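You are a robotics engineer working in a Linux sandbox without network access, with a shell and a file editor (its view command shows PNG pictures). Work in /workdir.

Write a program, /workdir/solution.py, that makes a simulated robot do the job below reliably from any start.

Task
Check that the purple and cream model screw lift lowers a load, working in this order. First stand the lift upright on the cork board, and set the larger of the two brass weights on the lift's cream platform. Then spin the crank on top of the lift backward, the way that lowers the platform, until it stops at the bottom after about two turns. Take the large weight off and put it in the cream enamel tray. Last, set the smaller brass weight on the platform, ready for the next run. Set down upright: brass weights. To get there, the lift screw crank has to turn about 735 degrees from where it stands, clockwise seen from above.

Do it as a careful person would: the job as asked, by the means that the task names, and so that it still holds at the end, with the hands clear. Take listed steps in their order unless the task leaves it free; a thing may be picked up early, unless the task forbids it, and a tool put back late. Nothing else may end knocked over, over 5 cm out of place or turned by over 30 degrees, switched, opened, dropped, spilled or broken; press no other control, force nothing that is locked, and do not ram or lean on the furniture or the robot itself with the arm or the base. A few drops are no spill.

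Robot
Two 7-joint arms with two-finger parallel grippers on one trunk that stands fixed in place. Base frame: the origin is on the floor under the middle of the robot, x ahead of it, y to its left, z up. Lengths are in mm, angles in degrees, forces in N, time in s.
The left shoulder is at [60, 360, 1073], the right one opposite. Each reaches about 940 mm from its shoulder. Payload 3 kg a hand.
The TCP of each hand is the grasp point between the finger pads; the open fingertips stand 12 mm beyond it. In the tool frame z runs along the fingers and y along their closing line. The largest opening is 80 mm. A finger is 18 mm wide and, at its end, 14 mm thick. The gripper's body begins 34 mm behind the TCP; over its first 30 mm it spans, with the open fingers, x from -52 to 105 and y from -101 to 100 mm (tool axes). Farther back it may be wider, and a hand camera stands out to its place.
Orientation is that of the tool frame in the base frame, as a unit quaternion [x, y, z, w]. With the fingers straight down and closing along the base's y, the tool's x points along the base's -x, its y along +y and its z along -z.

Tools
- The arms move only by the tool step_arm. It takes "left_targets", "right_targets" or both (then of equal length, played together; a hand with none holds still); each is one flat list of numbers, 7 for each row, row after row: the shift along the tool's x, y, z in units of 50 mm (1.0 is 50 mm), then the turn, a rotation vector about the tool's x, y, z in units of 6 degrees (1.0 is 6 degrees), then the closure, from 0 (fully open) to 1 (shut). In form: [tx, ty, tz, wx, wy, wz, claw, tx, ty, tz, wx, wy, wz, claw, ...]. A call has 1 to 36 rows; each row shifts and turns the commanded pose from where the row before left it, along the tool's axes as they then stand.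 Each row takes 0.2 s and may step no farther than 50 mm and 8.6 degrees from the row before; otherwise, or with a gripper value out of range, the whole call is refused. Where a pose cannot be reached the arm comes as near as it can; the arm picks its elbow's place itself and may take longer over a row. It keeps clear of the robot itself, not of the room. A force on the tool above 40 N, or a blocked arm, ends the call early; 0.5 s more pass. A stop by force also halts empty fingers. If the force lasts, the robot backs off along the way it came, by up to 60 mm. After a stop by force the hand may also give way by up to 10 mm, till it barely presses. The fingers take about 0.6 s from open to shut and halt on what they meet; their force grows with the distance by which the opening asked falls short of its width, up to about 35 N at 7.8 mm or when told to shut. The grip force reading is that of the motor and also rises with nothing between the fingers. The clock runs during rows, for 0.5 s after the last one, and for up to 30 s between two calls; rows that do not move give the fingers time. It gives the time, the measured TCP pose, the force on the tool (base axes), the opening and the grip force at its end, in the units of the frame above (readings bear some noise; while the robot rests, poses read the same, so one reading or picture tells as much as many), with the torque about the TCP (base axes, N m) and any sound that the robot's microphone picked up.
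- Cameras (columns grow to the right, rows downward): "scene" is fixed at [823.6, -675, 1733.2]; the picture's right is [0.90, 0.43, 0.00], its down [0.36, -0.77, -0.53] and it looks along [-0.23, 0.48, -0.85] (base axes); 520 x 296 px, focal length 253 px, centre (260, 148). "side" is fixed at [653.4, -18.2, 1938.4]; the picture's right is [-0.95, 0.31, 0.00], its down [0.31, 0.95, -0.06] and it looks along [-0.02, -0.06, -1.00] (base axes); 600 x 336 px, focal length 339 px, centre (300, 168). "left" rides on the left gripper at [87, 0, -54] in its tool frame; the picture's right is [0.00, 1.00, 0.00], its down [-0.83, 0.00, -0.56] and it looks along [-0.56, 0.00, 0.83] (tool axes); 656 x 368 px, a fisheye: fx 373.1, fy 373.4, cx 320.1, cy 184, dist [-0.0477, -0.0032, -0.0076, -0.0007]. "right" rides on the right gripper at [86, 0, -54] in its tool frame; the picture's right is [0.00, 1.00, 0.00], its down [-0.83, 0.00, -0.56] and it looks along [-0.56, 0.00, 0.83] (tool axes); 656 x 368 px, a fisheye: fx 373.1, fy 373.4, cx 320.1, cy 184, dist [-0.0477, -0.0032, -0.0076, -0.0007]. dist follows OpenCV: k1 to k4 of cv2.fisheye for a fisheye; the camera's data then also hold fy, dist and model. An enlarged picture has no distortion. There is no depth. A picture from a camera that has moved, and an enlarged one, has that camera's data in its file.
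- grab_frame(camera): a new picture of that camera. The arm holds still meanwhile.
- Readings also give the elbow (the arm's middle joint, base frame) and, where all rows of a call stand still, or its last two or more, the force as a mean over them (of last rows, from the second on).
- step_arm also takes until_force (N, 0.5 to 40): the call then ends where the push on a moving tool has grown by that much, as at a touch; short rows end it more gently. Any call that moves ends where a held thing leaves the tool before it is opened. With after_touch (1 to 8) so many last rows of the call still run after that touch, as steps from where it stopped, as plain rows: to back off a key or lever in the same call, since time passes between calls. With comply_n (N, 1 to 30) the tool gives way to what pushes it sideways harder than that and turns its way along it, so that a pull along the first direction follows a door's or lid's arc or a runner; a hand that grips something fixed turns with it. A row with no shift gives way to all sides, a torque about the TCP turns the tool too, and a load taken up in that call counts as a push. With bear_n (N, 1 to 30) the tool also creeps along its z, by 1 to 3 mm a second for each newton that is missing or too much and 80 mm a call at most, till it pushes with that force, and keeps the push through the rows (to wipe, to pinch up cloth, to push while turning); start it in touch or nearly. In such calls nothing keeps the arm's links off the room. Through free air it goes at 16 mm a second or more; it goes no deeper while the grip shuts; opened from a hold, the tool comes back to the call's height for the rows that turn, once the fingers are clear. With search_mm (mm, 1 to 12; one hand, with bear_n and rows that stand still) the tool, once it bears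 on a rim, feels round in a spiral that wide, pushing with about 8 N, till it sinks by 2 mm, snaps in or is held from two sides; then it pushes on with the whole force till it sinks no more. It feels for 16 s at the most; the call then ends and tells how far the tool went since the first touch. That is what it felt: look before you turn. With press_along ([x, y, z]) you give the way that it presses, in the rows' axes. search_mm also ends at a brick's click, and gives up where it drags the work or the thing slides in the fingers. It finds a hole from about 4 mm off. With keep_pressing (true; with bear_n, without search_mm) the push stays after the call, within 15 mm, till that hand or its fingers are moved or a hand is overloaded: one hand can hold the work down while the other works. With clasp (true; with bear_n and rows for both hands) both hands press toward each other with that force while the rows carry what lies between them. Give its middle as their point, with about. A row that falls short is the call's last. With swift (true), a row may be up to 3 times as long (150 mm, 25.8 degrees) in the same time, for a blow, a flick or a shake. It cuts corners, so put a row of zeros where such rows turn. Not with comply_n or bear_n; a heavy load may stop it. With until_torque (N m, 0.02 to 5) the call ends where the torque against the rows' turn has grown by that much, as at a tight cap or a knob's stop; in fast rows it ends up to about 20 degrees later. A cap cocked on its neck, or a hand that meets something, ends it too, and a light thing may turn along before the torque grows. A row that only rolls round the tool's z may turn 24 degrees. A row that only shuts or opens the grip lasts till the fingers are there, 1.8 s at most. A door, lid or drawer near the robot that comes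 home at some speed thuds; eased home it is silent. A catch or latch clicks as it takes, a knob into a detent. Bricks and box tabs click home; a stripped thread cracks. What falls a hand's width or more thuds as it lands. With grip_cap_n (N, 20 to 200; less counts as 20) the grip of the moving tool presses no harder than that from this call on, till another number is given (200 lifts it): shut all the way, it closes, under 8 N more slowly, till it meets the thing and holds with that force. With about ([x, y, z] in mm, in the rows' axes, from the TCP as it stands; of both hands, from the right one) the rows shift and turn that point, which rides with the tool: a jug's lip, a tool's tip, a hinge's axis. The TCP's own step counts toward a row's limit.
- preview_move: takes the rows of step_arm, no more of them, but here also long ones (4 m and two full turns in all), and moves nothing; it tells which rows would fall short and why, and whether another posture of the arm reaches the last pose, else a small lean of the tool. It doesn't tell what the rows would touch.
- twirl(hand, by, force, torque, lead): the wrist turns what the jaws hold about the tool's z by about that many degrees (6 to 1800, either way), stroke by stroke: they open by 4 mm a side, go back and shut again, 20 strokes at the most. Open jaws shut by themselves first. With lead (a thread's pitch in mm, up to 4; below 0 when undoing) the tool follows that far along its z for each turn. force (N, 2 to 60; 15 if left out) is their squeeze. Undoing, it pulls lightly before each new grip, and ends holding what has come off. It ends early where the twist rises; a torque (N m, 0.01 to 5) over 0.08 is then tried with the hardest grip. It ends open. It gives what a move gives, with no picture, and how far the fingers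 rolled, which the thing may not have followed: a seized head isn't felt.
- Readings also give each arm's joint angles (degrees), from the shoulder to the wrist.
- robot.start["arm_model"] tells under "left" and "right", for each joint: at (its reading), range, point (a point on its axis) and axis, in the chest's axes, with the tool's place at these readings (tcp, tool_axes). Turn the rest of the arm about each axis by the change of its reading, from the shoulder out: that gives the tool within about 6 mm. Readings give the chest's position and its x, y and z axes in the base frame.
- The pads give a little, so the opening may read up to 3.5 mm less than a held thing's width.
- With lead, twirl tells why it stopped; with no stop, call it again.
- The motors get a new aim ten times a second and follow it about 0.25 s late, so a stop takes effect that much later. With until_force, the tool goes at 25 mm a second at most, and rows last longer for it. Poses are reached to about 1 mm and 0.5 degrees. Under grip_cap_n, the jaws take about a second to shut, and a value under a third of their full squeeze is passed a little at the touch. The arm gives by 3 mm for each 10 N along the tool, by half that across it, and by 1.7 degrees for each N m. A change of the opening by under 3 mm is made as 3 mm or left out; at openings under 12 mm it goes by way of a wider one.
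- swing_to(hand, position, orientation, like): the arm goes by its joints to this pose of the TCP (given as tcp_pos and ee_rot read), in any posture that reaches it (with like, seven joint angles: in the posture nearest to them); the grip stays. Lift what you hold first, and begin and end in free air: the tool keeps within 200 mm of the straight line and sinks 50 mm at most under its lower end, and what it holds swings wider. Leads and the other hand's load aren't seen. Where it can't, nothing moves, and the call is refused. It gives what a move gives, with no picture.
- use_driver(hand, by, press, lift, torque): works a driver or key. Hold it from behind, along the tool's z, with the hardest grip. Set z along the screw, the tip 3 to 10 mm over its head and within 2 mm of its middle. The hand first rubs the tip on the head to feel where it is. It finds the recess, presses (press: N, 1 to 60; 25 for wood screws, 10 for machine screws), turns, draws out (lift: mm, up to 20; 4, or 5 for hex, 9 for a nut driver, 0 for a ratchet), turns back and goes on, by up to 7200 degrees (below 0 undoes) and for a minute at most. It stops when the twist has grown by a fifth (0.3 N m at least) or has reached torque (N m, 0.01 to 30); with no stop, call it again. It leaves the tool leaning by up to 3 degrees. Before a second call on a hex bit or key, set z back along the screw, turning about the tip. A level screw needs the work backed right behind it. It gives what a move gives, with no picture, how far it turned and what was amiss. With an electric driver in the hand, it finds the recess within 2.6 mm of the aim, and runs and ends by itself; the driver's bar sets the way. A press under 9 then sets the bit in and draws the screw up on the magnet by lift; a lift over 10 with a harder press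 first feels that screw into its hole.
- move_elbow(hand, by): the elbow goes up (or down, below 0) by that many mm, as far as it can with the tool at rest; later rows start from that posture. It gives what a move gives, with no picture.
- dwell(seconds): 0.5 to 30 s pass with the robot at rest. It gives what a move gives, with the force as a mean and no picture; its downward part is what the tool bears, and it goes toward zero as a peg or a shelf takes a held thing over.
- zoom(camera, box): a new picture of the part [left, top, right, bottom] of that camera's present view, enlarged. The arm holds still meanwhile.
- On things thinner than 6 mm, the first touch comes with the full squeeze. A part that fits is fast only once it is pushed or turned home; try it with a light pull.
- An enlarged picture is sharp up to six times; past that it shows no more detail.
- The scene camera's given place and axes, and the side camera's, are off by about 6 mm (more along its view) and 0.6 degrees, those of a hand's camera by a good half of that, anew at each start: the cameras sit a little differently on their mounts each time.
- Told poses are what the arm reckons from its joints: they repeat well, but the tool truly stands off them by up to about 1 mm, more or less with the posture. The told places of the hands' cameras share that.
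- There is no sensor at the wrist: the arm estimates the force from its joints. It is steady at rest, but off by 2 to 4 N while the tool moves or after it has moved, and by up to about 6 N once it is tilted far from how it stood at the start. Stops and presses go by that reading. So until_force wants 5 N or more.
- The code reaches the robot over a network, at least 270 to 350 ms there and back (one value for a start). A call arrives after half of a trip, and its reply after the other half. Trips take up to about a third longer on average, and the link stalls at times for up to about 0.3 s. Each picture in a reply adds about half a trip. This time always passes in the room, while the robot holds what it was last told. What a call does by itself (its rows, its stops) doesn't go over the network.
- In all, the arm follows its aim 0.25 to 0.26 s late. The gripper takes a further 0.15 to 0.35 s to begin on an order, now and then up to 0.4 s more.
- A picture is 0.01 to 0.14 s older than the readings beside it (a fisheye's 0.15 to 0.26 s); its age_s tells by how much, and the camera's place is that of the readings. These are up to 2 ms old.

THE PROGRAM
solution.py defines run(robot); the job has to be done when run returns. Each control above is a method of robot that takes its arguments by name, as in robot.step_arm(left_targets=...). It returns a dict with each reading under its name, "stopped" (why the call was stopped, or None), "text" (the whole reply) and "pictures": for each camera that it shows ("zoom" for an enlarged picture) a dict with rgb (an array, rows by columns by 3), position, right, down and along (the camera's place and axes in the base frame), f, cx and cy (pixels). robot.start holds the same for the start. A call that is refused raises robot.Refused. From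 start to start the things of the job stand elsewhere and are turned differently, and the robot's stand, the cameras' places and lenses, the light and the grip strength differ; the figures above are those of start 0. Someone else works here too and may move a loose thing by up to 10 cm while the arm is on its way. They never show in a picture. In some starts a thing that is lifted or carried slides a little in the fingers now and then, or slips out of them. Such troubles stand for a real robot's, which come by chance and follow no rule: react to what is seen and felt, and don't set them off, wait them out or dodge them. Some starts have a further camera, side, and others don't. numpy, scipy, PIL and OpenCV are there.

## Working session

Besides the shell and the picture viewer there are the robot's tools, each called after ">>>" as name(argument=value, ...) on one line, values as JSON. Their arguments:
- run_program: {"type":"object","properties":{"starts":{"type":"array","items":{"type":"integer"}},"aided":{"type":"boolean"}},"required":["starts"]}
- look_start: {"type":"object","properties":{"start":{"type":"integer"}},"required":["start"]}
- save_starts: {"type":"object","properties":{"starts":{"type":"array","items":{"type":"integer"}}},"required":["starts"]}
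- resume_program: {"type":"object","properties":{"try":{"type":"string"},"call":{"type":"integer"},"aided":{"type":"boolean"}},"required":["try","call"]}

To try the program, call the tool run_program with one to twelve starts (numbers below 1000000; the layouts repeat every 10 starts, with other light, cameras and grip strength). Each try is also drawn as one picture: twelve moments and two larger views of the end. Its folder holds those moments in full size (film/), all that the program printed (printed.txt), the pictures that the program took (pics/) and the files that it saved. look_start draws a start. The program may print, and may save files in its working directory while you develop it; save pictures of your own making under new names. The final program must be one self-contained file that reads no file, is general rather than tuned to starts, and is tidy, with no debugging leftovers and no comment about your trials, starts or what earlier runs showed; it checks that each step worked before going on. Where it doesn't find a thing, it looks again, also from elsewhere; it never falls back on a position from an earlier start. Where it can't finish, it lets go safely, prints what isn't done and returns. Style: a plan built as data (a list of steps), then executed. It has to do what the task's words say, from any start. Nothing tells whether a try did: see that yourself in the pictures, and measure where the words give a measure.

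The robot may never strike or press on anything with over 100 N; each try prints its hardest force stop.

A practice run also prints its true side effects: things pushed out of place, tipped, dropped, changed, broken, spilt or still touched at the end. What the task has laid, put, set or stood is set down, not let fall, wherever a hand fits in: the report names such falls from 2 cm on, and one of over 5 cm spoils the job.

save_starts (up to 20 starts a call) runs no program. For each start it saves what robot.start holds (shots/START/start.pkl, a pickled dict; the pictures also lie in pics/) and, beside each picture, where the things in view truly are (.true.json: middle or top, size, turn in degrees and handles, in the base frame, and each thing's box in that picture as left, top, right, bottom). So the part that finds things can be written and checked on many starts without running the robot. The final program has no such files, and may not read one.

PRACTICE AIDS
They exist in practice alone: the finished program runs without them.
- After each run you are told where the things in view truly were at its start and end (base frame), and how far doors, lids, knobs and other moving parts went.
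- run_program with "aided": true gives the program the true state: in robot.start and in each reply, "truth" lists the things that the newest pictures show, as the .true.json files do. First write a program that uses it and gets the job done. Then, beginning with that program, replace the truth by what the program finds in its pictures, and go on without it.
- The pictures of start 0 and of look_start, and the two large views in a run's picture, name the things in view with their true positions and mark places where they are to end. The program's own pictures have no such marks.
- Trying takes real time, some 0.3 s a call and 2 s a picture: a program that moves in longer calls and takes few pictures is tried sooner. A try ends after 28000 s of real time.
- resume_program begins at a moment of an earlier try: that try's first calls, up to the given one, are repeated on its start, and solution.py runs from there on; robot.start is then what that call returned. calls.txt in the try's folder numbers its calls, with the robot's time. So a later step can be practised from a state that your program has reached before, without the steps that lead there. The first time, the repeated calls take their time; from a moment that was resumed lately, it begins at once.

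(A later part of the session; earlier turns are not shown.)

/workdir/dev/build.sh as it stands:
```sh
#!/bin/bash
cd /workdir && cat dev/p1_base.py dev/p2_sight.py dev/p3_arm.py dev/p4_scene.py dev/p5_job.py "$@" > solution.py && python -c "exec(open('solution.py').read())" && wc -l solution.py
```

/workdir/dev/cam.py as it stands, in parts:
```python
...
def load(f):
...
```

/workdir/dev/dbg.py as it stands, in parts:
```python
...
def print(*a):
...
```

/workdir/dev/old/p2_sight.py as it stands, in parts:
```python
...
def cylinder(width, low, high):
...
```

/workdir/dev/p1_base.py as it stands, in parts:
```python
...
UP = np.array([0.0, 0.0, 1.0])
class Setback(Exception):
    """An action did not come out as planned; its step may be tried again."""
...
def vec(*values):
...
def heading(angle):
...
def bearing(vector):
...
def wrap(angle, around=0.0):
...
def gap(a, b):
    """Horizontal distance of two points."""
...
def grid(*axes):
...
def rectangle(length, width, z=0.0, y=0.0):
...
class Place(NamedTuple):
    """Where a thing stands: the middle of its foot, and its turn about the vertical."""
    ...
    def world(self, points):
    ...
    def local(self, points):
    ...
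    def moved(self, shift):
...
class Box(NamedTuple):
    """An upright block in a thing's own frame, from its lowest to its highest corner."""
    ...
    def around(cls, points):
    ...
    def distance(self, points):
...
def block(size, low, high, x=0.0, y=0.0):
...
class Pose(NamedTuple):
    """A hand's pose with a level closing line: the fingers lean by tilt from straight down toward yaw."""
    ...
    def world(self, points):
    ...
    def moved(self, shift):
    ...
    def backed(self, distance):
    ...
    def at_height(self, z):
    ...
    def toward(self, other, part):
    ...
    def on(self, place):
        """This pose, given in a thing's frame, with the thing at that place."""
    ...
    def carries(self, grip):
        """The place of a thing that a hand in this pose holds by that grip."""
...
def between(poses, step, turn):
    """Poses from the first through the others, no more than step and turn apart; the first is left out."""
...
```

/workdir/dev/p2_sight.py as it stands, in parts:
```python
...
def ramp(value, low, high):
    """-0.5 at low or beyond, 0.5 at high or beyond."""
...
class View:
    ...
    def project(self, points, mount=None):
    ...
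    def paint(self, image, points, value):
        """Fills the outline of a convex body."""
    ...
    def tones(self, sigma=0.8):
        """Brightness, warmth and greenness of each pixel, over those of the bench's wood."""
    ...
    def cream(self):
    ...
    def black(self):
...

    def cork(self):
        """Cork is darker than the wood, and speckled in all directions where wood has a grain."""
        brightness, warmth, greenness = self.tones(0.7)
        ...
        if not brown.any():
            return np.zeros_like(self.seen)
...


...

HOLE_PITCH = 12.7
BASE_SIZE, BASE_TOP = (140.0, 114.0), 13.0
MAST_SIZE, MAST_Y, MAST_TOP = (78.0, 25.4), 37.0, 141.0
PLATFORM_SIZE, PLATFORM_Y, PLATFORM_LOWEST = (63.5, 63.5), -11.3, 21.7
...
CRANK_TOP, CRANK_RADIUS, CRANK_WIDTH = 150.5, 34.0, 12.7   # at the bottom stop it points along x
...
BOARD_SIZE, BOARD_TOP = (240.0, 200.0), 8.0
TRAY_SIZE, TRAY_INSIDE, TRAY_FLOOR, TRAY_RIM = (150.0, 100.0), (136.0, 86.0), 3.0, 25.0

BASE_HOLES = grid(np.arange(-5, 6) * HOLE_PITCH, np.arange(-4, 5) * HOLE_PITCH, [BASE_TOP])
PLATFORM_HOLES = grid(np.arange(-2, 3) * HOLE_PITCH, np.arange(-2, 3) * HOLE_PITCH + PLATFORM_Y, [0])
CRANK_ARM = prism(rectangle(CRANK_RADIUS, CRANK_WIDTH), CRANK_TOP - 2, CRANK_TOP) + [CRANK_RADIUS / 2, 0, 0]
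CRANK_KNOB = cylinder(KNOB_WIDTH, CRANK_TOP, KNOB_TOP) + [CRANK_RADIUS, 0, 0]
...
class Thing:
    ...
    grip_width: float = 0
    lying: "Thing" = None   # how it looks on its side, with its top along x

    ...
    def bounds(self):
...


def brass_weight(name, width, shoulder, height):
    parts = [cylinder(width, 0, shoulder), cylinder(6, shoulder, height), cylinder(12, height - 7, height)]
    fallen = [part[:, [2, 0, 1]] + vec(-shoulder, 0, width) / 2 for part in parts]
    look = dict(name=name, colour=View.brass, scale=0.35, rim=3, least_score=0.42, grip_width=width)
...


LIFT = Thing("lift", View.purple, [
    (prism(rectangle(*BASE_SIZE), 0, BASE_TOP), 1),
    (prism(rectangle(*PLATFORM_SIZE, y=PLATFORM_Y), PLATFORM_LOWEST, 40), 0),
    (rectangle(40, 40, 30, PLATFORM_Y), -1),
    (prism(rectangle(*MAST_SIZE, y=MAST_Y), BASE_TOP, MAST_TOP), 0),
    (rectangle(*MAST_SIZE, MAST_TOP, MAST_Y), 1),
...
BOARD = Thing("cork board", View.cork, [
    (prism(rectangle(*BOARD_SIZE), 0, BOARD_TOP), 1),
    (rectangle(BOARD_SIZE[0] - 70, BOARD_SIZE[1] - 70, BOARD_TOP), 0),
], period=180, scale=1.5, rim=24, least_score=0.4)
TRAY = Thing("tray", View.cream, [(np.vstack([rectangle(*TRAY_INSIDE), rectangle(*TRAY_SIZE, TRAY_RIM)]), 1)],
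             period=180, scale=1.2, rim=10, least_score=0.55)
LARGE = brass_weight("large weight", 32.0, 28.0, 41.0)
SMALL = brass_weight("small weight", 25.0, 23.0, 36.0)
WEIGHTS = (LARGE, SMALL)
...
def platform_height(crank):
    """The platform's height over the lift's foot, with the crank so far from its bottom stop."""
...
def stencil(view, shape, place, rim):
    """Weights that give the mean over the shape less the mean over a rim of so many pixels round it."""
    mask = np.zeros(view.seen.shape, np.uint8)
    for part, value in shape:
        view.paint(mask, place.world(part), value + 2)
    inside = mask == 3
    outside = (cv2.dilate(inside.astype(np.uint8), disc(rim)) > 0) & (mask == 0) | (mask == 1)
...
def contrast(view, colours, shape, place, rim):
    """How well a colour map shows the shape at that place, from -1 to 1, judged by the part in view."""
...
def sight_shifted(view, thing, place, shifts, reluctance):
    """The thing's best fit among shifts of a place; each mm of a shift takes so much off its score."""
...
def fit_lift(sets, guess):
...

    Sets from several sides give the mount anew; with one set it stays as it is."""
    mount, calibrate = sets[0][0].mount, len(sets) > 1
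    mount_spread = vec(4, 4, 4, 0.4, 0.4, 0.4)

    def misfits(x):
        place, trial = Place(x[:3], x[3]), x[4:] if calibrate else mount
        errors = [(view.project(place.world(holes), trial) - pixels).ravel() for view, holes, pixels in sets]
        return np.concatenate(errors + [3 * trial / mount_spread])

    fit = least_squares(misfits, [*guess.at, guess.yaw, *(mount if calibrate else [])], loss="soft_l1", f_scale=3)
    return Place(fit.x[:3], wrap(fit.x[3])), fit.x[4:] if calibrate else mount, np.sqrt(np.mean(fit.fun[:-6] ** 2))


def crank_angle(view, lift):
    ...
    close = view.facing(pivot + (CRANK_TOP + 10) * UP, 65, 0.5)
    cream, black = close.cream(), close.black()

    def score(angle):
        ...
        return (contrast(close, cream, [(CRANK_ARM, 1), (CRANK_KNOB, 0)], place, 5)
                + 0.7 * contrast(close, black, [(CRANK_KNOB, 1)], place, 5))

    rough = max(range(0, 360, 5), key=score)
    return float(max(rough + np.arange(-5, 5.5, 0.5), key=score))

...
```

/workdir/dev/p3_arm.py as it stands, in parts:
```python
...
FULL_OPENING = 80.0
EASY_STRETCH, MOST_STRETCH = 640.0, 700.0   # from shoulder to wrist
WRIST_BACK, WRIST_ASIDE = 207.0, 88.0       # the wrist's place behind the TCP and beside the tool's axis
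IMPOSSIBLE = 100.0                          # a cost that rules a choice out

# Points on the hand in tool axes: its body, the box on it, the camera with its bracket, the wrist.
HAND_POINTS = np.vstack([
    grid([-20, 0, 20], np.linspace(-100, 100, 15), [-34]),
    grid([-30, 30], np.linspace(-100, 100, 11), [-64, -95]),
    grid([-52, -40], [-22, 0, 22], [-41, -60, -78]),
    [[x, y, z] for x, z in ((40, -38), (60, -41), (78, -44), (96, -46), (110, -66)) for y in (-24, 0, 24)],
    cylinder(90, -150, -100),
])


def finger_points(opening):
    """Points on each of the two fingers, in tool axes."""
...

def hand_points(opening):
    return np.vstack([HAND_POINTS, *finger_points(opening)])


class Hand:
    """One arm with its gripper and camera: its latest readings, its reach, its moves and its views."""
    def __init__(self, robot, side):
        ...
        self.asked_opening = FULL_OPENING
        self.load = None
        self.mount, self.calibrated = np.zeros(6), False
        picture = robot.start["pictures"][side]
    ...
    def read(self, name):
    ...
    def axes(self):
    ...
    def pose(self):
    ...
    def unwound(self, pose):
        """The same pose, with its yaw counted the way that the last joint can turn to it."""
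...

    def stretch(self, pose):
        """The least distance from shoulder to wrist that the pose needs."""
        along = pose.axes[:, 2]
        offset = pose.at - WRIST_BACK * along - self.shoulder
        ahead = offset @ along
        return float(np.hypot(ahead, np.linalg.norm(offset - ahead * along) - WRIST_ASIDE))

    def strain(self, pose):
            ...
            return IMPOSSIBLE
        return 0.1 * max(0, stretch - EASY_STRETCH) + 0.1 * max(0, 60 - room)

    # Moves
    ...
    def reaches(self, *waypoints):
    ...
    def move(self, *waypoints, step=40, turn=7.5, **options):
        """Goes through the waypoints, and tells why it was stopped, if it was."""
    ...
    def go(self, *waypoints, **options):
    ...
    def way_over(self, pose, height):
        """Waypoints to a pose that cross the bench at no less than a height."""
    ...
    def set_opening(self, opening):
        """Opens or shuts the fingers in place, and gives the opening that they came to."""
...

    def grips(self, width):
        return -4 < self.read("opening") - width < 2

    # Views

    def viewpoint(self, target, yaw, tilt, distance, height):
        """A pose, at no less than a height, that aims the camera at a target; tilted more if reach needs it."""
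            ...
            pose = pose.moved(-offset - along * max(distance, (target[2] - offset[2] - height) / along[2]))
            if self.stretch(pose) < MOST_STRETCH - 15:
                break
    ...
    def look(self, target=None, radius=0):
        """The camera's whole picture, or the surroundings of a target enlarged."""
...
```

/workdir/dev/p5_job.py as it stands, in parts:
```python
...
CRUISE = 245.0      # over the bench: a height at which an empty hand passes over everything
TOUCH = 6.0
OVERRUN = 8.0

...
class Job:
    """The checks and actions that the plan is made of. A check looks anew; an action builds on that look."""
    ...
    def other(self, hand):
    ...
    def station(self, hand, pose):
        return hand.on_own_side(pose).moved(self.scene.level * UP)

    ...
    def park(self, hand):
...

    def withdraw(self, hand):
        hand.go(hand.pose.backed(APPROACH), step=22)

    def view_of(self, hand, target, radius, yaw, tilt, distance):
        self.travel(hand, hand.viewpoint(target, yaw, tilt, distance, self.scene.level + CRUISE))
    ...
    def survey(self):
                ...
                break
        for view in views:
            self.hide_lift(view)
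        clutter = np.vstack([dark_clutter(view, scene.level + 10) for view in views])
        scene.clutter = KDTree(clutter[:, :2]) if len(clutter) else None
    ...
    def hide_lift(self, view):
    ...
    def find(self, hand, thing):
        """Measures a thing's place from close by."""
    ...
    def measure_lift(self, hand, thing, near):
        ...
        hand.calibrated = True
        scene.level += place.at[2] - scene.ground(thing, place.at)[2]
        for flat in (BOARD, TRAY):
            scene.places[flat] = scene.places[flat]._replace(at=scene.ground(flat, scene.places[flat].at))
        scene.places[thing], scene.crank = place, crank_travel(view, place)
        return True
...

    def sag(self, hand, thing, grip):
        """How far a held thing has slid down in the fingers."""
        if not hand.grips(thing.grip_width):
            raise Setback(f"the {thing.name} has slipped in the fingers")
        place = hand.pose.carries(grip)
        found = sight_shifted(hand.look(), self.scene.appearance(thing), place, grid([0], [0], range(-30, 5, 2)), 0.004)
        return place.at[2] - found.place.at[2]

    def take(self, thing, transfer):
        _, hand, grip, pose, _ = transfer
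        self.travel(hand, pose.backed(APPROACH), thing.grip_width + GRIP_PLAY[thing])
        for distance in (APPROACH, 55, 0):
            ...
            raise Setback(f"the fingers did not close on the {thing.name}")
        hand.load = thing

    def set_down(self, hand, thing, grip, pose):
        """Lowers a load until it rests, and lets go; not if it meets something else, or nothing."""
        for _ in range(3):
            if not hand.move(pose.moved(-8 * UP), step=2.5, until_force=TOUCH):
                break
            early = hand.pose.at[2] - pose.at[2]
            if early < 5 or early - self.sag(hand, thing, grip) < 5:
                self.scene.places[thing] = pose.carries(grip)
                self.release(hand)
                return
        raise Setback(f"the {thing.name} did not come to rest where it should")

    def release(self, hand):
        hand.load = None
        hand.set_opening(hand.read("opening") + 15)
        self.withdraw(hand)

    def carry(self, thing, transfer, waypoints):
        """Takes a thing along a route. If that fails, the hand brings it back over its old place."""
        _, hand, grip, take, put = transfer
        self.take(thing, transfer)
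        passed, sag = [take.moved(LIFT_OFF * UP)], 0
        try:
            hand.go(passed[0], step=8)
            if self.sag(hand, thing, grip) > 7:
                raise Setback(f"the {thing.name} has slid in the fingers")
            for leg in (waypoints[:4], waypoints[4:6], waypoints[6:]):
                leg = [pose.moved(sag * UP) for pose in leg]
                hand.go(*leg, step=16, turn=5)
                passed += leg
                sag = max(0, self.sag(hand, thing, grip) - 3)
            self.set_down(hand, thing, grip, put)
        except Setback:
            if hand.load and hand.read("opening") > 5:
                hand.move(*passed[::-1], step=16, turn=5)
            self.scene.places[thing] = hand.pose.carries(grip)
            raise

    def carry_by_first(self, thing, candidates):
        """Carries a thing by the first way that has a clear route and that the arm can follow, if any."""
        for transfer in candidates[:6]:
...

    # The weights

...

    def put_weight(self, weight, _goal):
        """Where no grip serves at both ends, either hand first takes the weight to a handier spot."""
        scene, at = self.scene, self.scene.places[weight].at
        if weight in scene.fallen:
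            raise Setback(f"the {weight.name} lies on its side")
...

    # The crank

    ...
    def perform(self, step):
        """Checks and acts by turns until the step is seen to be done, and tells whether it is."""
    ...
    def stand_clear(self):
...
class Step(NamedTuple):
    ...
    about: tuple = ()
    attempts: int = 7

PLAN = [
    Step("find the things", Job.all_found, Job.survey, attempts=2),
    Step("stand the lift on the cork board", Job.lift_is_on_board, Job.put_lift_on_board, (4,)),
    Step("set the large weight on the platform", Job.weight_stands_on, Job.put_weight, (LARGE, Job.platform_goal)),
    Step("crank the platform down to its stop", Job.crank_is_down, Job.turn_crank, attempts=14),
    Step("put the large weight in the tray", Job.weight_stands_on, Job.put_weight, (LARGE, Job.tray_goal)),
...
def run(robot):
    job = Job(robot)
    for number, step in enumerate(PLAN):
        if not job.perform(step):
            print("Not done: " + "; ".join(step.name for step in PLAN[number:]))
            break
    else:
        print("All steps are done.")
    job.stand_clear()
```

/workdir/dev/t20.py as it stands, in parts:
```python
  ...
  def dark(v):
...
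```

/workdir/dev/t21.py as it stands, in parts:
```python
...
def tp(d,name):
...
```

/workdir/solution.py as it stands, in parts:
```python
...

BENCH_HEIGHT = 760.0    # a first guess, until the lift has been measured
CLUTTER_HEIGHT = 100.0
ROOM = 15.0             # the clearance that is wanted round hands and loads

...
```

View /workdir/tmp/a.png

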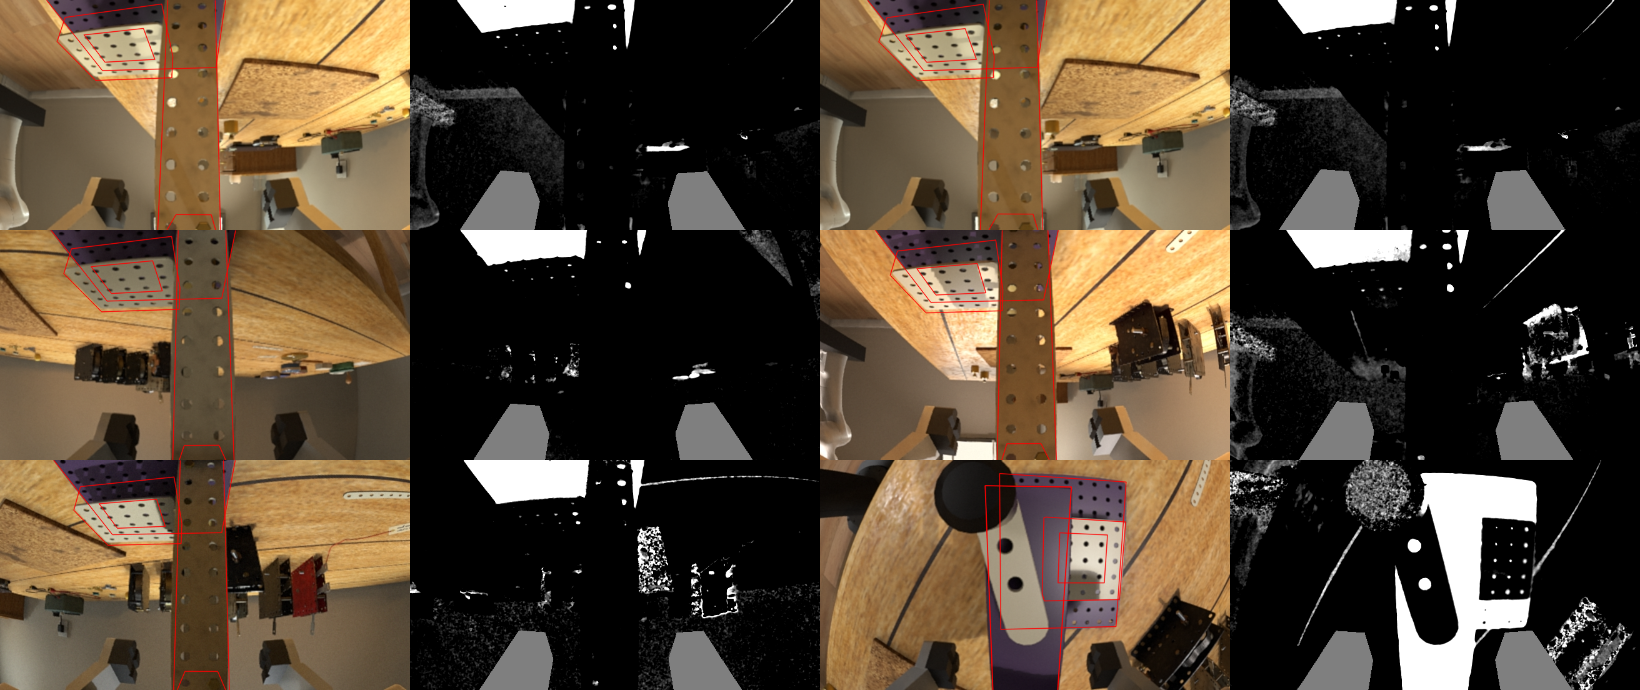

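```bash
cd /workdir; mkdir -p dev/v1 && cp dev/p?_*.py dev/dbg.py dev/v1/; python - <<'EOF'
def edit(p, pairs):
    s=open(p).read()
    for a,b in pairs:
        assert s.count(a)==1, (p, s.count(a), a)
        s=s.replace(a,b)
    open(p,'w').write(s)

edit('dev/p2_sight.py', [
('''    def cork(self):
''','''    def dark(self):
        brightness, _, greenness = self.tones()
        return np.minimum(ramp(brightness, -1.2, -1.7), ramp(greenness, -0.35, -0.2)) * self.seen

    def cork(self):
'''),
('''HOLE_PITCH = 12.7
''','''BENCH_HEIGHT = 760.0
HOLE_PITCH = 12.7
'''),
('''TRAY_SIZE, TRAY_INSIDE, TRAY_FLOOR, TRAY_RIM = (150.0, 100.0), (136.0, 86.0), 3.0, 25.0
''','''TRAY_SIZE, TRAY_INSIDE, TRAY_FLOOR, TRAY_RIM = (150.0, 100.0), (136.0, 86.0), 3.0, 25.0
LIFT_GRIP, KNOB_GRIP, WEIGHT_GRIP = 127.0, 172.0, 18.0     # the heights at which they are held
'''),
('''# how it looks on its side, with its top along x''','''# how it looks on its side, with its foot along x'''),
('''part[:, [2, 0, 1]] + vec(-shoulder, 0, width) / 2 for''','''part[:, [2, 0, 1]] * [-1, 1, 1] + [WEIGHT_GRIP, 0, width / 2] for'''),
('''    mask = np.zeros(view.seen.shape, np.uint8)
    for part, value in shape:
        view.paint(mask, place.world(part), value + 2)
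''','''    mask, eye = np.zeros(view.seen.shape, np.uint8), view.picture["position"][2] - place.at[2]
    for part, value in shape:
        view.paint(mask, place.world(part), 2 + (value if part[:, 2].min() < eye else 0))
'''),
('''    Sets from several sides give the mount anew; with one set it stays as it is."""
    mount, calibrate = sets[0][0].mount, len(sets) > 1
    mount_spread = vec(4, 4, 4, 0.4, 0.4, 0.4)

    def misfits(x):
        place, trial = Place(x[:3], x[3]), x[4:] if calibrate else mount
        errors = [(view.project(place.world(holes), trial) - pixels).ravel() for view, holes, pixels in sets]
        return np.concatenate(errors + [3 * trial / mount_spread])

    fit = least_squares(misfits, [*guess.at, guess.yaw, *(mount if calibrate else [])], loss="soft_l1", f_scale=3)
    return Place(fit.x[:3], wrap(fit.x[3])), fit.x[4:] if calibrate else mount, np.sqrt(np.mean(fit.fun[:-6] ** 2))
''','''    Sets from several sides give the mount anew, from the guessed height; with one set it stays as it is.
    A lift that stands askew on an edge gets the place of an upright one that is held at the same point."""
    start = np.concatenate([guess.at, [guess.yaw], [0, 0], sets[0][0].mount])
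    height, mount = (0.3, [4, 4, 4, 0.4, 0.4, 0.4]) if len(sets) > 1 else (20, [0.001] * 6)
    spread = vec(100, 100, height, 100, 0.004, 0.004, *mount)

    def misfits(x):
        place, slope, errors = Place(x[:3], x[3]), x[4:6], []
        for view, holes, pixels in sets:
            errors.append(view.project(place.world(holes) + np.outer(holes[:, :2] @ slope, UP), x[6:]) - pixels)
        return np.concatenate([np.ravel(np.vstack(errors)), 3 * (x - start) / spread])

    fit = least_squares(misfits, start, x_scale=spread, loss="soft_l1", f_scale=3)
    base, lean = Place(fit.x[:3], wrap(fit.x[3])), vec(*fit.x[4:6], 0) * (BASE_TOP - LIFT_GRIP)
    return Place(base.world(lean), base.yaw), fit.x[6:], np.sqrt(np.mean(fit.fun[:-len(start)] ** 2))
'''),
('''    cream, black = close.cream(), close.black()
''','''    cream, dark = close.cream(), close.dark()
'''),
('''+ 0.7 * contrast(close, black,''','''+ 1.2 * contrast(close, dark,'''),
('''    rough = max(range(0, 360, 5), key=score)
    return float(max(rough + np.arange(-5, 5.5, 0.5), key=score))''','''    rough = max(range(0, 360, 3), key=score)
    return float(max(rough + np.arange(-3, 3.5, 0.5), key=score))'''),
])

edit('dev/p3_arm.py', [
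('''EASY_STRETCH, MOST_STRETCH = 640.0, 700.0   # from shoulder to wrist
WRIST_BACK, WRIST_ASIDE = 207.0, 88.0       # the wrist's place behind the TCP and beside the tool's axis
IMPOSSIBLE = 100.0                          # a cost that rules a choice out
''','''EASY_STRETCH, LONG_STRETCH, MOST_STRETCH = 640.0, 685.0, 712.0     # from shoulder to wrist
WRIST_BACK, WRIST_ASIDE = 207.0, 88.0   # the wrist's place behind the TCP and beside the tool's axis
IMPOSSIBLE = 100.0                      # a cost that rules a choice out
'''),
('''    cylinder(90, -150, -100),
])
''','''    cylinder(90, -150, -100),
])
WRIST_POINTS = np.vstack([cylinder(110, -30, 0)[::3], [-55 * UP]])
'''),
('''def hand_points(opening):
    return np.vstack([HAND_POINTS, *finger_points(opening)])


''',''),
('''    def stretch(self, pose):
        """The least distance from shoulder to wrist that the pose needs."""
        along = pose.axes[:, 2]
        offset = pose.at - WRIST_BACK * along - self.shoulder
        ahead = offset @ along
        return float(np.hypot(ahead, np.linalg.norm(offset - ahead * along) - WRIST_ASIDE))
''','''    def wrist(self, pose, aside=WRIST_ASIDE):
        """The wrist's place, on the shoulder's side of the tool's axis."""
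        along = pose.axes[:, 2]
        inward = np.cross(along, np.cross(self.shoulder - pose.at, along))
        return pose.at - WRIST_BACK * along + aside * inward / np.linalg.norm(inward)

    def stretch(self, pose):
        return float(np.linalg.norm(self.wrist(pose) - self.shoulder))

    def points(self, pose, opening):
        """Points on the fingers, the hand and the wrist in a pose."""
        wrist = [self.wrist(pose, aside) + WRIST_POINTS for aside in (0, WRIST_ASIDE)]
        return np.vstack([pose.world(np.vstack([HAND_POINTS, *finger_points(opening)])), *wrist])
'''),
('''        return 0.1 * max(0, stretch - EASY_STRETCH) + 0.1 * max(0, 60 - room)
''','''        return 0.1 * max(0, stretch - EASY_STRETCH) + 0.3 * max(0, stretch - LONG_STRETCH) + 0.1 * max(0, 60 - room)
'''),
('''< MOST_STRETCH - 15:''','''< LONG_STRETCH:'''),
('''    def grips(self, width):
        return -4 < self.read("opening") - width < 2
''','''    def grips(self, width):
        return -4 < self.read("opening") - width < 2

    def holds_something(self):
        return self.asked_opening == 0 and self.read("opening") > 3
'''),
('''        self.load = None
''',''),
])
EOF
cat > dev/p4_scene.py <<'EOF'


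# ---------------------------------------------------------------- what is known of the bench

CLUTTER_HEIGHT = 100.0
ROOM = 15.0     # the clearance that is wanted round hands and loads

TRAY_SOLIDS = [block(TRAY_SIZE, 0, TRAY_FLOOR),
               *(block((6, TRAY_SIZE[1]), 0, TRAY_RIM, x=side * (TRAY_SIZE[0] / 2 - 3)) for side in (-1, 1)),
               *(block((TRAY_SIZE[0], 6), 0, TRAY_RIM, y=side * (TRAY_SIZE[1] / 2 - 3)) for side in (-1, 1))]
BASE_SOLID = block(BASE_SIZE, 0, BASE_TOP)
MAST_SOLID = block(MAST_SIZE, BASE_TOP, MAST_TOP, y=MAST_Y)


class Scene:
    """Where the things were last seen."""

    def __init__(self):
        self.places = {}
        self.first_places = []  # the bench between these is taken to be free of other gear
        self.fallen = set()     # weights that lie on their side
        self.crank = 0.0        # how far the crank is from its bottom stop
        self.clutter = None

    def appearance(self, thing):
        return thing.lying if thing in self.fallen else thing

    def platform(self):
        """The platform's place and solid."""
        lift = self.places[LIFT]
        return Place(lift.world([0, PLATFORM_Y, platform_height(self.crank)]), lift.yaw), block(PLATFORM_SIZE, -8, 0)

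    def solids(self, thing):
        """A thing's blocks, each with its place."""
        place = self.places[thing]
        if thing is LIFT:
            crank = Place(place.world([0, MAST_Y, 0]), place.yaw + self.crank)
            return [(place, BASE_SOLID), self.platform(), (place, MAST_SOLID),
                    (crank, Box.around(CRANK_ARM)), (crank, Box.around(CRANK_KNOB))]
        return [(place, box) for box in (TRAY_SOLIDS if thing is TRAY else [self.appearance(thing).bounds])]

    def ground(self, thing, point):
        """The point on whatever would bear the thing there."""
        bearers = {BOARD: 1} if thing is LIFT else {BOARD: 1, TRAY: 1, LIFT: 2} if thing in WEIGHTS else {}
        tops = [place.at[2] + box.high[2] for other, count in bearers.items()
                for place, box in self.solids(other)[:count] if box.margin(place.local(point)) > 0]
        return vec(point[0], point[1], max(tops, default=BENCH_HEIGHT))

    def distances(self, points, without=None):
        """How near the points come to each block of the things."""
        return np.array([box.distance(place.local(points)).min()
                         for thing in THINGS if thing is not without for place, box in self.solids(thing)])

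    def crowding(self, points, without=None):
        """A cost for points that come near the things, or near the dark gear whose height isn't known."""
        distances = self.distances(points, without)
        cost = 0.5 * np.maximum(ROOM - distances, 0).sum() + IMPOSSIBLE * (distances.min() < 1.5)
        low = points[points[:, 2] < BENCH_HEIGHT + CLUTTER_HEIGHT, :2]
        if self.clutter is not None and len(low):
            cost += 0.4 * max(0, 2 * ROOM - self.clutter.query(low, distance_upper_bound=2 * ROOM)[0].min())
        return cost

    def in_sight(self, point, eye):
        """Whether the lift leaves the line from a point to an eye free."""
        line = point + np.arange(50, 300, 10)[:, None] * (eye - point) / np.linalg.norm(eye - point)
        return all(box.distance(place.local(line)).min() > 25 for place, box in self.solids(LIFT))

    def board_margin(self, lift):
        """How far a lift at that place stays inside the board's edges."""
        return BOARD.bounds.margin(self.places[BOARD].local(lift.world(rectangle(*BASE_SIZE))))


# ---------------------------------------------------------------- choosing grips and routes

APPROACH = 110.0            # hands come and go along their fingers by this much
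LIFT_OFF, SET_OFF = 22.0, 14.0
STROKE = 60.0
GRIP_PLAY = {LIFT: 38.0, LARGE: 20.0, SMALL: 20.0}      # how much wider than the thing the fingers open

# Grips in the thing's frame. The lift is taken by the top of an upright, a weight round its body.
LIFT_GRIPS = [Pose(vec(end * 34, MAST_Y, LIFT_GRIP), yaw, tilt)
              for end in (-1, 1) for yaw in (0, 180) for tilt in range(-42, 43, 7)]
WEIGHT_GRIPS = [Pose(WEIGHT_GRIP * UP, 0, tilt) for tilt in (0, 14, 22, 27)]
PLATFORM_GRIP = WEIGHT_GRIPS[-1]

# For a lying weight: grips, and how far the hand then tilts it up. The bench leaves no room for a full
# quarter turn, so the weight settles on its foot by itself. The last grips only lay it down elsewhere.
RIGHTINGS = [([Pose(WEIGHT_GRIP * UP, yaw, tilt) for yaw, tilt in attitudes], raising) for attitudes, raising in (
    ([(0, 31), (180, -46)], 77),
    ([(0, 31), (0, 18), (180, -33), (180, -46)], 64),
    (itertools.product((0, 180), (-24, -12, 0, 12, 24)), 0),
)]


class Choice(NamedTuple):
    cost: float
    place: Place


class Transfer(NamedTuple):
    """A way to move a thing: from the pose that takes it to the pose that puts it down."""
    cost: float
    hand: Hand
    grip: Pose
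    take: Pose
    put: Pose


def foot_points(scene, thing):
    """Points in the lower part of a thing, in its own frame."""
    low, high = BASE_SOLID if thing is LIFT else scene.appearance(thing).bounds
    return Box(low + 3 * UP, high).points(14)


def approach_points(hand, pose, opening):
    """The room that a hand sweeps on its way down to a pose."""
    poses = [pose.backed(part * APPROACH) for part in (0, 0.2, 0.5, 1)]
    poses += [poses[-1].moved(rise * UP) for rise in (35, 70, 105)]
    return np.vstack([hand.points(pose, opening) for pose in poses])


def easiest(scene, hand, thing, grip, choices, as_goal):
    """The choice of place at which a hand takes or puts a thing with most ease."""
    opening = thing.grip_width + GRIP_PLAY[thing]
    without = None if thing is LIFT and not as_goal else thing
    rough = [Choice(cost + hand.strain(grip.on(place)), place) for cost, place in choices]
    best = Choice(IMPOSSIBLE, None)
    for cost, place in sorted(rough, key=lambda choice: choice.cost)[:60]:
        if cost >= best.cost:
            break
        points = approach_points(hand, grip.on(place), opening)
        if as_goal:
            points = np.vstack([points, place.world(foot_points(scene, thing))])
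        cost += scene.crowding(points, without)
        if cost < best.cost:
            best = Choice(cost, place)
    return best


def transfers(scene, hand, thing, grips, sources, goals, raising=0):
    """For each grip that serves, the easiest way to move a thing from one of the sources to one of the goals."""
    found = []
    for grip in grips:
        last_grip = grip._replace(tilt=grip.tilt - raising * heading(grip.yaw)[0])
        source = easiest(scene, hand, thing, grip, sources, as_goal=False)
        goal = easiest(scene, hand, thing, last_grip, goals if source.place else [], as_goal=True)
        if goal.place:
            take, put = hand.unwound(grip.on(source.place)), hand.unwound(last_grip.on(goal.place))
            cost = source.cost + goal.cost + 0.06 * abs(grip.tilt) + 0.01 * abs(put.yaw - take.yaw)
            found.append(Transfer(cost, hand, grip, take, put))
    return sorted(found, key=lambda transfer: transfer.cost)


def any_turn(hand, point, span=120, step=12):
    """Places at a point, turned every way within the span; best the way that the arm points."""
    return [Choice(0.03 * abs(turn), Place(point, hand.azimuth(point) + turn)) for turn in range(-span, span + 1, step)]


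def stopovers(scene, hand, thing, room, span):
    """Places on the free bench, roomy and near the thing, from which a hand can easily take it again."""
    here, costs = scene.places[thing].at, {}
    for a, b in itertools.combinations([here, *scene.first_places], 2):
        for part in np.linspace(0, 1, 9):
            spot = vec(*np.round((a + (b - a) * part)[:2] / 30) * 30, BENCH_HEIGHT)
            tightness = max(0, room - scene.distances(spot, thing).min())
            strain = hand.strain(Pose(spot, hand.azimuth(spot), 0))
            costs[tuple(spot)] = 0.02 * gap(spot, here) + 0.2 * tightness + 0.1 * strain
    return [Choice(costs[spot] + cost, place)
            for spot in sorted(costs, key=costs.get)[:6] for cost, place in any_turn(hand, vec(*spot), span)]


def knob_grip(hand, lift):
    """The cost and the tilt with which a hand can work the crank all the way round.

    The strokes drag the lift the less, the more upright the hand is."""
    pivot = lift.world([0, MAST_Y, KNOB_GRIP])
    azimuth = hand.azimuth(pivot)
    for tilt in range(0, 51, 5):
        farthest = Pose(pivot + CRANK_RADIUS * heading(azimuth), azimuth + STROKE / 2, tilt)
        if hand.stretch(farthest) < EASY_STRETCH + 20 + tilt / 2:
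            break
    return 0.1 * tilt + hand.strain(farthest), tilt


def work_cost(worker, lift):
    """How hard it is for a hand to load and crank a lift at that place."""
    platform = Place(lift.world([0, PLATFORM_Y, PLATFORM_LOWEST]), lift.yaw + 90)
    askew = wrap(platform.yaw - worker.azimuth(platform.at))
    return worker.strain(PLATFORM_GRIP.on(platform)) + knob_grip(worker, lift)[0] + 0.03 * abs(askew)


def ways_for_lift(scene, hand, worker):
    """Transfers onto the board, far from its edges and handy for the worker; then ones for a new grip."""
    board, source, goals = scene.places[BOARD], [Choice(0, scene.places[LIFT])], []
    for x, y, turn in grid(range(-48, 49, 12), range(-36, 37, 12), range(-60, 61, 10)):
        place = Place(board.world([x, y, BOARD_TOP]), worker.azimuth(board.at) + turn - 90)
        margin = scene.board_margin(place)
        if margin > 5:
            goals.append(Choice(work_cost(worker, place) + 0.4 * max(0, 28 - margin), place))
    yield transfers(scene, hand, LIFT, LIFT_GRIPS, source, goals)
    yield transfers(scene, hand, LIFT, LIFT_GRIPS, source, stopovers(scene, hand, LIFT, room=120, span=36))


def ways_for_weight(scene, worker, helper, weight, goal):
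    """Transfers to the goal; then ones that only stand the weight up, or bring it to a handier place."""
    place, fallen = scene.places[weight], weight in scene.fallen
    if not fallen:
        goals = any_turn(worker, goal, step=4)
        yield transfers(scene, worker, weight, WEIGHT_GRIPS, any_turn(worker, place.at), goals)
    for grips, raising in RIGHTINGS if fallen else [(WEIGHT_GRIPS, 0)]:
        goals = stopovers(scene, worker, weight, room=100, span=72 if fallen and not raising else 120)
        for hand in (worker, helper):
            sources = [Choice(0, place)] if fallen else any_turn(hand, place.at)
            yield transfers(scene, hand, weight, grips, sources, goals, raising)


def route(scene, thing, transfer):
    """Waypoints that carry a thing low and clear of the others, from over its place to over its goal."""
    _, hand, grip, take, put = transfer
    foot = foot_points(scene, thing)

    def waypoints(height, leave, enter, aside, turned):
        z = BENCH_HEIGHT + grip.at[2] + height
        first, last = take.at_height(max(z, take.at[2] + LIFT_OFF)), put.at_height(max(z, put.at[2] + SET_OFF))
        out, before = first.moved(-leave * heading(take.yaw)), last.moved(-enter * heading(put.yaw))
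        start, end = out.at_height(z), before.at_height(z)
        centre = (start.carries(grip).at + end.carries(grip).at) / 2 + aside * heading(bearing(end.at - start.at) + 90)
        turn = start.toward(end, turned)
        middle = grip._replace(tilt=turn.tilt).on(Place(centre, turn.yaw - grip.yaw))
        return [first, out, start, middle, end, before, last]

    def cost(height, leave, enter, aside, turned):
        poses = between([take.moved(LIFT_OFF / 2 * UP), *waypoints(height, leave, enter, aside, turned)], 25, 12)
        points = np.vstack([part for pose in poses
                            for part in (hand.points(pose, thing.grip_width), pose.carries(grip).world(foot))])
        detour = 0.1 * height + 0.01 * (leave + enter) + 0.02 * abs(aside) + abs(turned - 0.5)
        return scene.crowding(points, thing) + max(map(hand.strain, poses)) + detour

    heights, asides = (28, 40, 60), (0, -60, 60, -120, 120)
    if thing is LIFT:
        options = grid(heights, [0], [0], asides, (0.5, 0.1, 0.9))
    else:
        options = grid(heights, (0, 70), (0, 70), asides, [0.5])
    least, option = min(((cost(*option), option) for option in options), key=lambda pair: pair[0])
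    return waypoints(*option) if least < IMPOSSIBLE else None
EOF
```

```text
(no output)
```

```bash
cd /workdir; python - <<'EOF'
def edit(p, pairs):
    s=open(p).read()
    for a,b in pairs:
        assert s.count(a)==1, (p, s.count(a), a)
        s=s.replace(a,b)
    s=s.replace('self.scene.level','BENCH_HEIGHT').replace('scene.level','BENCH_HEIGHT')
    open(p,'w').write(s)
s=open('dev/p5_job.py').read()
def between(a,b): return s[s.index(a):s.index(b)]
edit('dev/p5_job.py', [
('''        scene.level += place.at[2] - scene.ground(thing, place.at)[2]
        for flat in (BOARD, TRAY):
            scene.places[flat] = scene.places[flat]._replace(at=scene.ground(flat, scene.places[flat].at))
''',''),
('''        for view in views:
            self.hide_lift(view)
        clutter''','''        scene.first_places = [place.at for place in scene.places.values()]
        for view in views:
            self.hide_lift(view)
        clutter'''),
('OVERRUN = 8.0','OVERRUN = 7.0'),
(between('    def sag(self','    def take(self'),'''    def sag(self, hand, thing, grip):
        """How far a held thing has slid down in the fingers, as long as it hasn't been tilted up."""
        if not hand.holds_something():
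            raise Setback(f"the {thing.name} has slipped out of the fingers")
        if abs(hand.pose.tilt - grip.tilt) > 5:
            return 0.0
        place, shifts = hand.pose.carries(grip), grid([0], [0], range(-30, 5, 2))
        found = sight_shifted(hand.look(), self.scene.appearance(thing), place, shifts, 0.004)
        return max(0.0, place.at[2] - found.place.at[2])

'''),
('''        hand.load = thing

''','''        hand.go(pose.moved(LIFT_OFF * UP), step=8)
        if self.sag(hand, thing, grip) > 7:
            raise Setback(f"the {thing.name} has slid in the fingers")

'''),
(between('    def set_down(self','    # The weights'),'''    def set_down(self, hand, thing, grip, pose):
        """Lowers a load until it rests; not if it meets something else, or nothing."""
        for _ in range(3):
            if not hand.move(pose.moved(-8 * UP), step=2.5, until_force=TOUCH):
                break
            early = hand.pose.at[2] - pose.at[2]
            if early < 10 or early - self.sag(hand, thing, grip) < 10:
                return
        raise Setback(f"the {thing.name} did not come to rest where it should")

    def carry(self, thing, transfer, waypoints):
        """Takes a thing along a route, higher by as much as it slides. If that fails, it is brought back."""
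        _, hand, grip, take, put = transfer
        self.take(thing, transfer)
        try:
            sag = 0.0
            for leg in (waypoints[:4], waypoints[4:6], waypoints[6:]):
                hand.go(*(pose.moved(sag * UP) for pose in leg), step=16, turn=5)
                sag = self.sag(hand, thing, grip)
            self.set_down(hand, thing, grip, put)
        except Setback:
            hand.set_opening(0)
            if hand.holds_something():
                rise, path = self.sag(hand, thing, grip) * UP, between([take, *waypoints], 16, 5)
                here = np.argmin([np.linalg.norm(pose.at + rise - hand.pose.at) for pose in path])
                hand.move(*(pose.moved(rise) for pose in path[here::-1]))
            raise
        finally:
            self.scene.places[thing] = hand.pose.carries(grip)
        hand.set_opening(hand.read("opening") + 15)
        hand.go(hand.pose.backed(APPROACH), step=22)

    def carry_by_first(self, thing, ways):
        """Carries a thing by the first of the ways that has a clear route and that the arm can follow."""
        for transfer in itertools.chain.from_iterable(candidates[:6] for candidates in ways):
            _, hand, _, take, put = transfer
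            waypoints = route(self.scene, thing, transfer)
            if waypoints:
                self.park(self.other(hand))
                way_in = hand.way_over(take.backed(APPROACH), BENCH_HEIGHT + CRUISE)
                if hand.reaches(*way_in, take, *waypoints, put, put.backed(APPROACH)):
                    return self.carry(thing, transfer, waypoints)
        raise Setback(f"there is no way to carry the {thing.name}")

    def let_go(self):
        """Sets down whatever a hand holds, and draws the hands back from the things."""
        for hand in (self.left, self.right):
            if hand.asked_opening == 0:
                hand.set_opening(0)
                if hand.holds_something():
                    hand.move(hand.pose.moved(-90 * UP), step=2.5, until_force=TOUCH)
                hand.set_opening(max(hand.read("opening"), SMALL.grip_width) + 15)
            if hand.pose.at[2] < BENCH_HEIGHT + CRUISE - 10:
                hand.move(hand.pose.backed(APPROACH), step=22)

    # The lift's place

    def lift_is_on_board(self, overhang):
        hand = self.right if self.right.calibrated else self.left
        lift = self.find(hand, LIFT)
        self.find(hand, BOARD)
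        return self.scene.board_margin(lift) > -overhang and work_cost(self.right, lift) < IMPOSSIBLE

    def put_lift_on_board(self, _overhang):
        self.carry_by_first(LIFT, ways_for_lift(self.scene, self.left, self.right))

'''),
('''    def withdraw(self, hand):
        hand.go(hand.pose.backed(APPROACH), step=22)

''',''),
(between('    def put_weight(self','    # The crank'),'''    def put_weight(self, weight, _goal):
        self.carry_by_first(weight, ways_for_weight(self.scene, self.right, self.left, weight, self.goal))

'''),
('attempts: int = 7','attempts: int = 10'),
('''    def take(self, thing, transfer):
''','''    def take(self, thing, transfer):
        """Closes in on a thing by stages, grips it, and lifts it a little."""
'''),
('''    for number, step in enumerate(PLAN):
        if not job.perform(step):
            print("Not done: " + "; ".join(step.name for step in PLAN[number:]))
            break
    else:
        print("All steps are done.")
    job.stand_clear()''','''    left_to_do = list(itertools.dropwhile(job.perform, PLAN))
    job.stand_clear()
    print("Not done: " + "; ".join(step.name for step in left_to_do) if left_to_do else "All steps are done.")'''),
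])
EOF
sed -i 's/^KNOB_GRIP = 172.0\n//' dev/p4_scene.py; dev/build.sh; cat dev/t16.py
```

```text
1329 solution.py
exec(open('/workdir/dev/load.py').read())
exec(''.join(open(f'/workdir/dev/{n}.py').read() for n in ('p3_arm','p4_scene','p5_job')))
import json
class Rb: pass
for n in range(10):
    r=Rb(); r.start=pickle.load(open(f'shots/{n}/start.pkl','rb')); job=Job(r); sc=job.scene
    T={}
    for f in glob.glob(f'shots/{n}/pics/*.true.json'):
        j=json.load(open(f)); j=j if isinstance(j,list) else j['things']
        for t in j: T[t['name']+('.top' if 'top' in t else '')]=t
    d=dict(truth=T)
    try: sc.places={th:tp(d,NAMES[th]) for th in THINGS}
    except KeyError as e: print(n,'missing',e); continue
    sc.crank=735; t0=time.time()
    tr=transfers(sc,job.left,LIFT,LIFT_GRIPS,[Choice(0,sc.places[LIFT])],places_on_board(sc,job.right)); t=tr[0]; w=route(sc,LIFT,t); goal=t.put.carries(t.grip)
    print(n,len(tr),f'c{t.cost:.1f} grip',t.grip.at[0],t.grip.yaw,t.grip.tilt,'yaws %.0f %.0f'%(t.take.yaw,t.put.yaw),'goal',sc.places[BOARD].local(goal.at)[:2],'%.0f'%goal.yaw,'margin %.0f'%sc.board_margin(goal),'str %.0f %.0f'%(job.left.stretch(t.take),job.left.stretch(t.put)),'h',w[3].at[2]-127-760,'knob',np.round(knob_grip(job.right,goal),1),'%.1fs'%(time.time()-t0))
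    sc.places[LIFT]=goal; o=[]
    for wt,g in ((LARGE,'p'),(LARGE,'t'),(SMALL,'p')):
        if g=='t': sc.crank=0; sc.places[LARGE]=Place(sc.platform()[0].world([0,-4,0]))
        gp=sc.platform()[0].world([0,-4,0]) if g=='p' else sc.places[TRAY].at+3*UP; t0=time.time()
        tr=transfers(sc,job.right,wt,WEIGHT_GRIPS,any_turn(job.right,sc.places[wt].at),any_turn(job.right,gp,step=4))
        if not tr: o.append('NONE'); continue
        t=tr[0]; w=route(sc,wt,t); o.append(f"c{t.cost:.1f} t{t.grip.tilt} y{t.take.yaw:.0f}>{t.put.yaw:.0f} "+(f"h{w[3].at[2]-778:.0f} l{gap(w[0].at,w[1].at):.0f} e{gap(w[-1].at,w[-2].at):.0f}" if w else 'NOROUTE')+f" {time.time()-t0:.1f}s |"); sc.places[wt]=Place(gp)
    print('     ',*o)
```

```bash
cd /workdir; python - <<'EOF'
p='dev/p5_job.py'; s=open(p).read()
a='''            if hand.asked_opening == 0:
                hand.set_opening(0)
                if hand.holds_something():
                    hand.move(hand.pose.moved(-90 * UP), step=2.5, until_force=TOUCH)
                hand.set_opening(max(hand.read("opening"), SMALL.grip_width) + 15)
'''
b='''            if hand.asked_opening == 0:
                hand.set_opening(0)
            if hand.holds_something():
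                hand.move(hand.pose.moved(-90 * UP), step=2.5, until_force=TOUCH)
                hand.set_opening(hand.read("opening") + 15)
'''
assert a in s; open(p,'w').write(s.replace(a,b))
EOF
cat > dev/plan.py <<'EOF'
exec(open('/workdir/dev/t21.py').read().split("if __name__")[0])
import json,time
class Rb: pass
def layout(n):
    r=Rb(); r.start=pickle.load(open(f'/workdir/shots/{n}/start.pkl','rb')); job=Job(r); sc=job.scene; T={}
    for f in glob.glob(f'/workdir/shots/{n}/pics/*.true.json'):
        j=json.load(open(f)); j=j if isinstance(j,list) else j['things']
        for t in j: T[t['name']+('.top' if 'top' in t else '')]=t
    sc.places={th:tp(dict(truth=T),th.name) for th in THINGS}; sc.first_places=[p.at for p in sc.places.values()]; sc.crank=735
    return job,sc
def first(sc,thing,ways):
    for k,c in enumerate(ways):
        for t in c[:6]:
            w=route(sc,thing,t)
            if w: return k,t,w
    return None,None,None
def desc(k,t,w):
    if t is None: return 'NONE'
    return f"{k}{t.hand.side[0]} c{t.cost:.0f} t{t.take.tilt:.0f}>{t.put.tilt:.0f} y{t.take.yaw:.0f}>{t.put.yaw:.0f} s{t.hand.stretch(t.take):.0f}/{t.hand.stretch(t.put):.0f} h{w[3].at[2]-760-t.grip.at[2]:.0f} l{gap(w[0].at,w[1].at):.0f} e{gap(w[-1].at,w[-2].at):.0f}"
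EOF
cat > dev/t16.py <<'EOF'
exec(open('/workdir/dev/plan.py').read())
def one(n):
    job,sc=layout(n); t0=time.time()
    k,t,w=first(sc,LIFT,ways_for_lift(sc,job.left,job.right)); goal=t.put.carries(t.grip)
    o=[f"{n} {desc(k,t,w)} yaw{goal.yaw:.0f} m{sc.board_margin(goal):.0f} knob{knob_grip(job.right,goal)[1]} work{work_cost(job.right,goal):.0f} {time.time()-t0:.0f}s\n   "]
    sc.places[LIFT]=goal
    for wt,g in ((LARGE,'p'),(LARGE,'t'),(SMALL,'p')):
        if g=='t': sc.crank=0; sc.places[LARGE]=Place(sc.platform()[0].world([0,-4,0]))
        gp=sc.platform()[0].world([0,-4,0]) if g=='p' else sc.places[TRAY].at+3*UP; t0=time.time()
        o.append(desc(*first(sc,wt,ways_for_weight(sc,job.right,job.left,wt,gp)))+f" {time.time()-t0:.0f}s |"); sc.places[wt]=Place(gp)
    return ' '.join(o)
from multiprocessing import Pool
with Pool(5) as p: print(*p.map(one,range(10)),sep='\n')
EOF
nproc; OMP_NUM_THREADS=1 python dev/t16.py
```

```text
2
0 0l c9 t7>7 y-76>-19 s587/619 h28 l0 e0 yaw-19 m26 knob0 work1 5s
    0r c12 t27>27 y-0>69 s415/518 h28 l0 e70 3s | 0r c21 t27>27 y69>-7 s521/600 h40 l70 e0 3s | 0r c14 t27>27 y10>69 s645/521 h40 l70 e70 3s |
1 0l c17 t28>28 y31>-9 s432/632 h28 l0 e0 yaw-9 m27 knob30 work8 4s
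    0r c13 t27>27 y-6>80 s402/646 h60 l0 e0 4s | 0r c23 t27>27 y80>3 s648/649 h40 l70 e0 3s | 0r c14 t27>27 y9>80 s516/648 h28 l0 e70 3s |
2 0l c36 t42>42 y-87>-12 s550/684 h28 l0 e0 yaw-12 m8 knob40 work14 2s
    0r c15 t27>27 y6>39 s583/645 h40 l0 e70 3s | 0r c26 t27>27 y39>73 s648/575 h40 l70 e0 3s | 0r c17 t27>27 y-1>39 s569/648 h40 l0 e70 2s |
3 0l c12 t-21>-21 y-55>-182 s596/533 h28 l0 e0 yaw-362 m31 knob5 work4 3s
    0r c12 t27>27 y-11>87 s444/570 h28 l70 e70 4s | 0r c22 t27>27 y87>-31 s573/569 h40 l70 e0 3s | 0r c13 t27>27 y25>87 s344/573 h28 l0 e70 3s |
4 0l c26 t42>42 y-19>-74 s491/671 h28 l0 e0 yaw-74 m20 knob50 work11 4s
    0r c10 t27>27 y22>18 s390/638 h28 l0 e70 3s | 0r c20 t27>27 y14>22 s641/434 h40 l70 e0 3s | 0r c12 t27>27 y36>18 s531/640 h28 l0 e70 2s |
5 0l c21 t14>14 y-145>-7 s639/652 h28 l0 e0 yaw-7 m26 knob35 work11 4s
    0r c14 t27>27 y34>83 s453/662 h28 l0 e70 3s | 0r c24 t27>27 y83>6 s664/453 h40 l70 e0 3s | 0r c16 t27>27 y33>83 s448/664 h28 l70 e70 3s |
6 0l c15 t42>42 y-59>-74 s381/640 h28 l0 e0 yaw-74 m30 knob35 work7 5s
    0r c12 t27>27 y-41>18 s433/600 h28 l0 e70 4s | 0r c22 t27>27 y14>80 s604/498 h40 l70 e0 3s | 0r c11 t27>27 y23>18 s445/603 h28 l0 e70 2s |
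7 0l c12 t14>14 y-65>-6 s505/630 h28 l0 e0 yaw-6 m27 knob15 work5 4s
    0r c12 t27>27 y9>85 s574/604 h28 l0 e70 3s | 0r c22 t27>27 y81>23 s601/468 h40 l70 e0 3s | 0r c14 t27>27 y32>85 s446/606 h28 l0 e70 3s |
8 0l c20 t42>42 y-79>-62 s539/673 h28 l0 e0 yaw-62 m24 knob35 work7 4s
    0r c10 t27>27 y-5>27 s503/600 h40 l0 e70 4s | 0r c28 t22>22 y31>-57 s614/679 h40 l70 e0 3s | 0r c12 t27>27 y7>27 s471/603 h28 l0 e70 3s |
9 0l c28 t42>42 y28>-68 s399/684 h28 l0 e0 yaw-68 m16 knob50 work9 3s
    0r c9 t27>27 y8>22 s409/633 h28 l0 e70 3s | 0r c19 t27>27 y22>-1 s636/518 h40 l70 e0 3s | 0r c11 t27>27 y33>22 s538/636 h28 l0 e70 2s |
```

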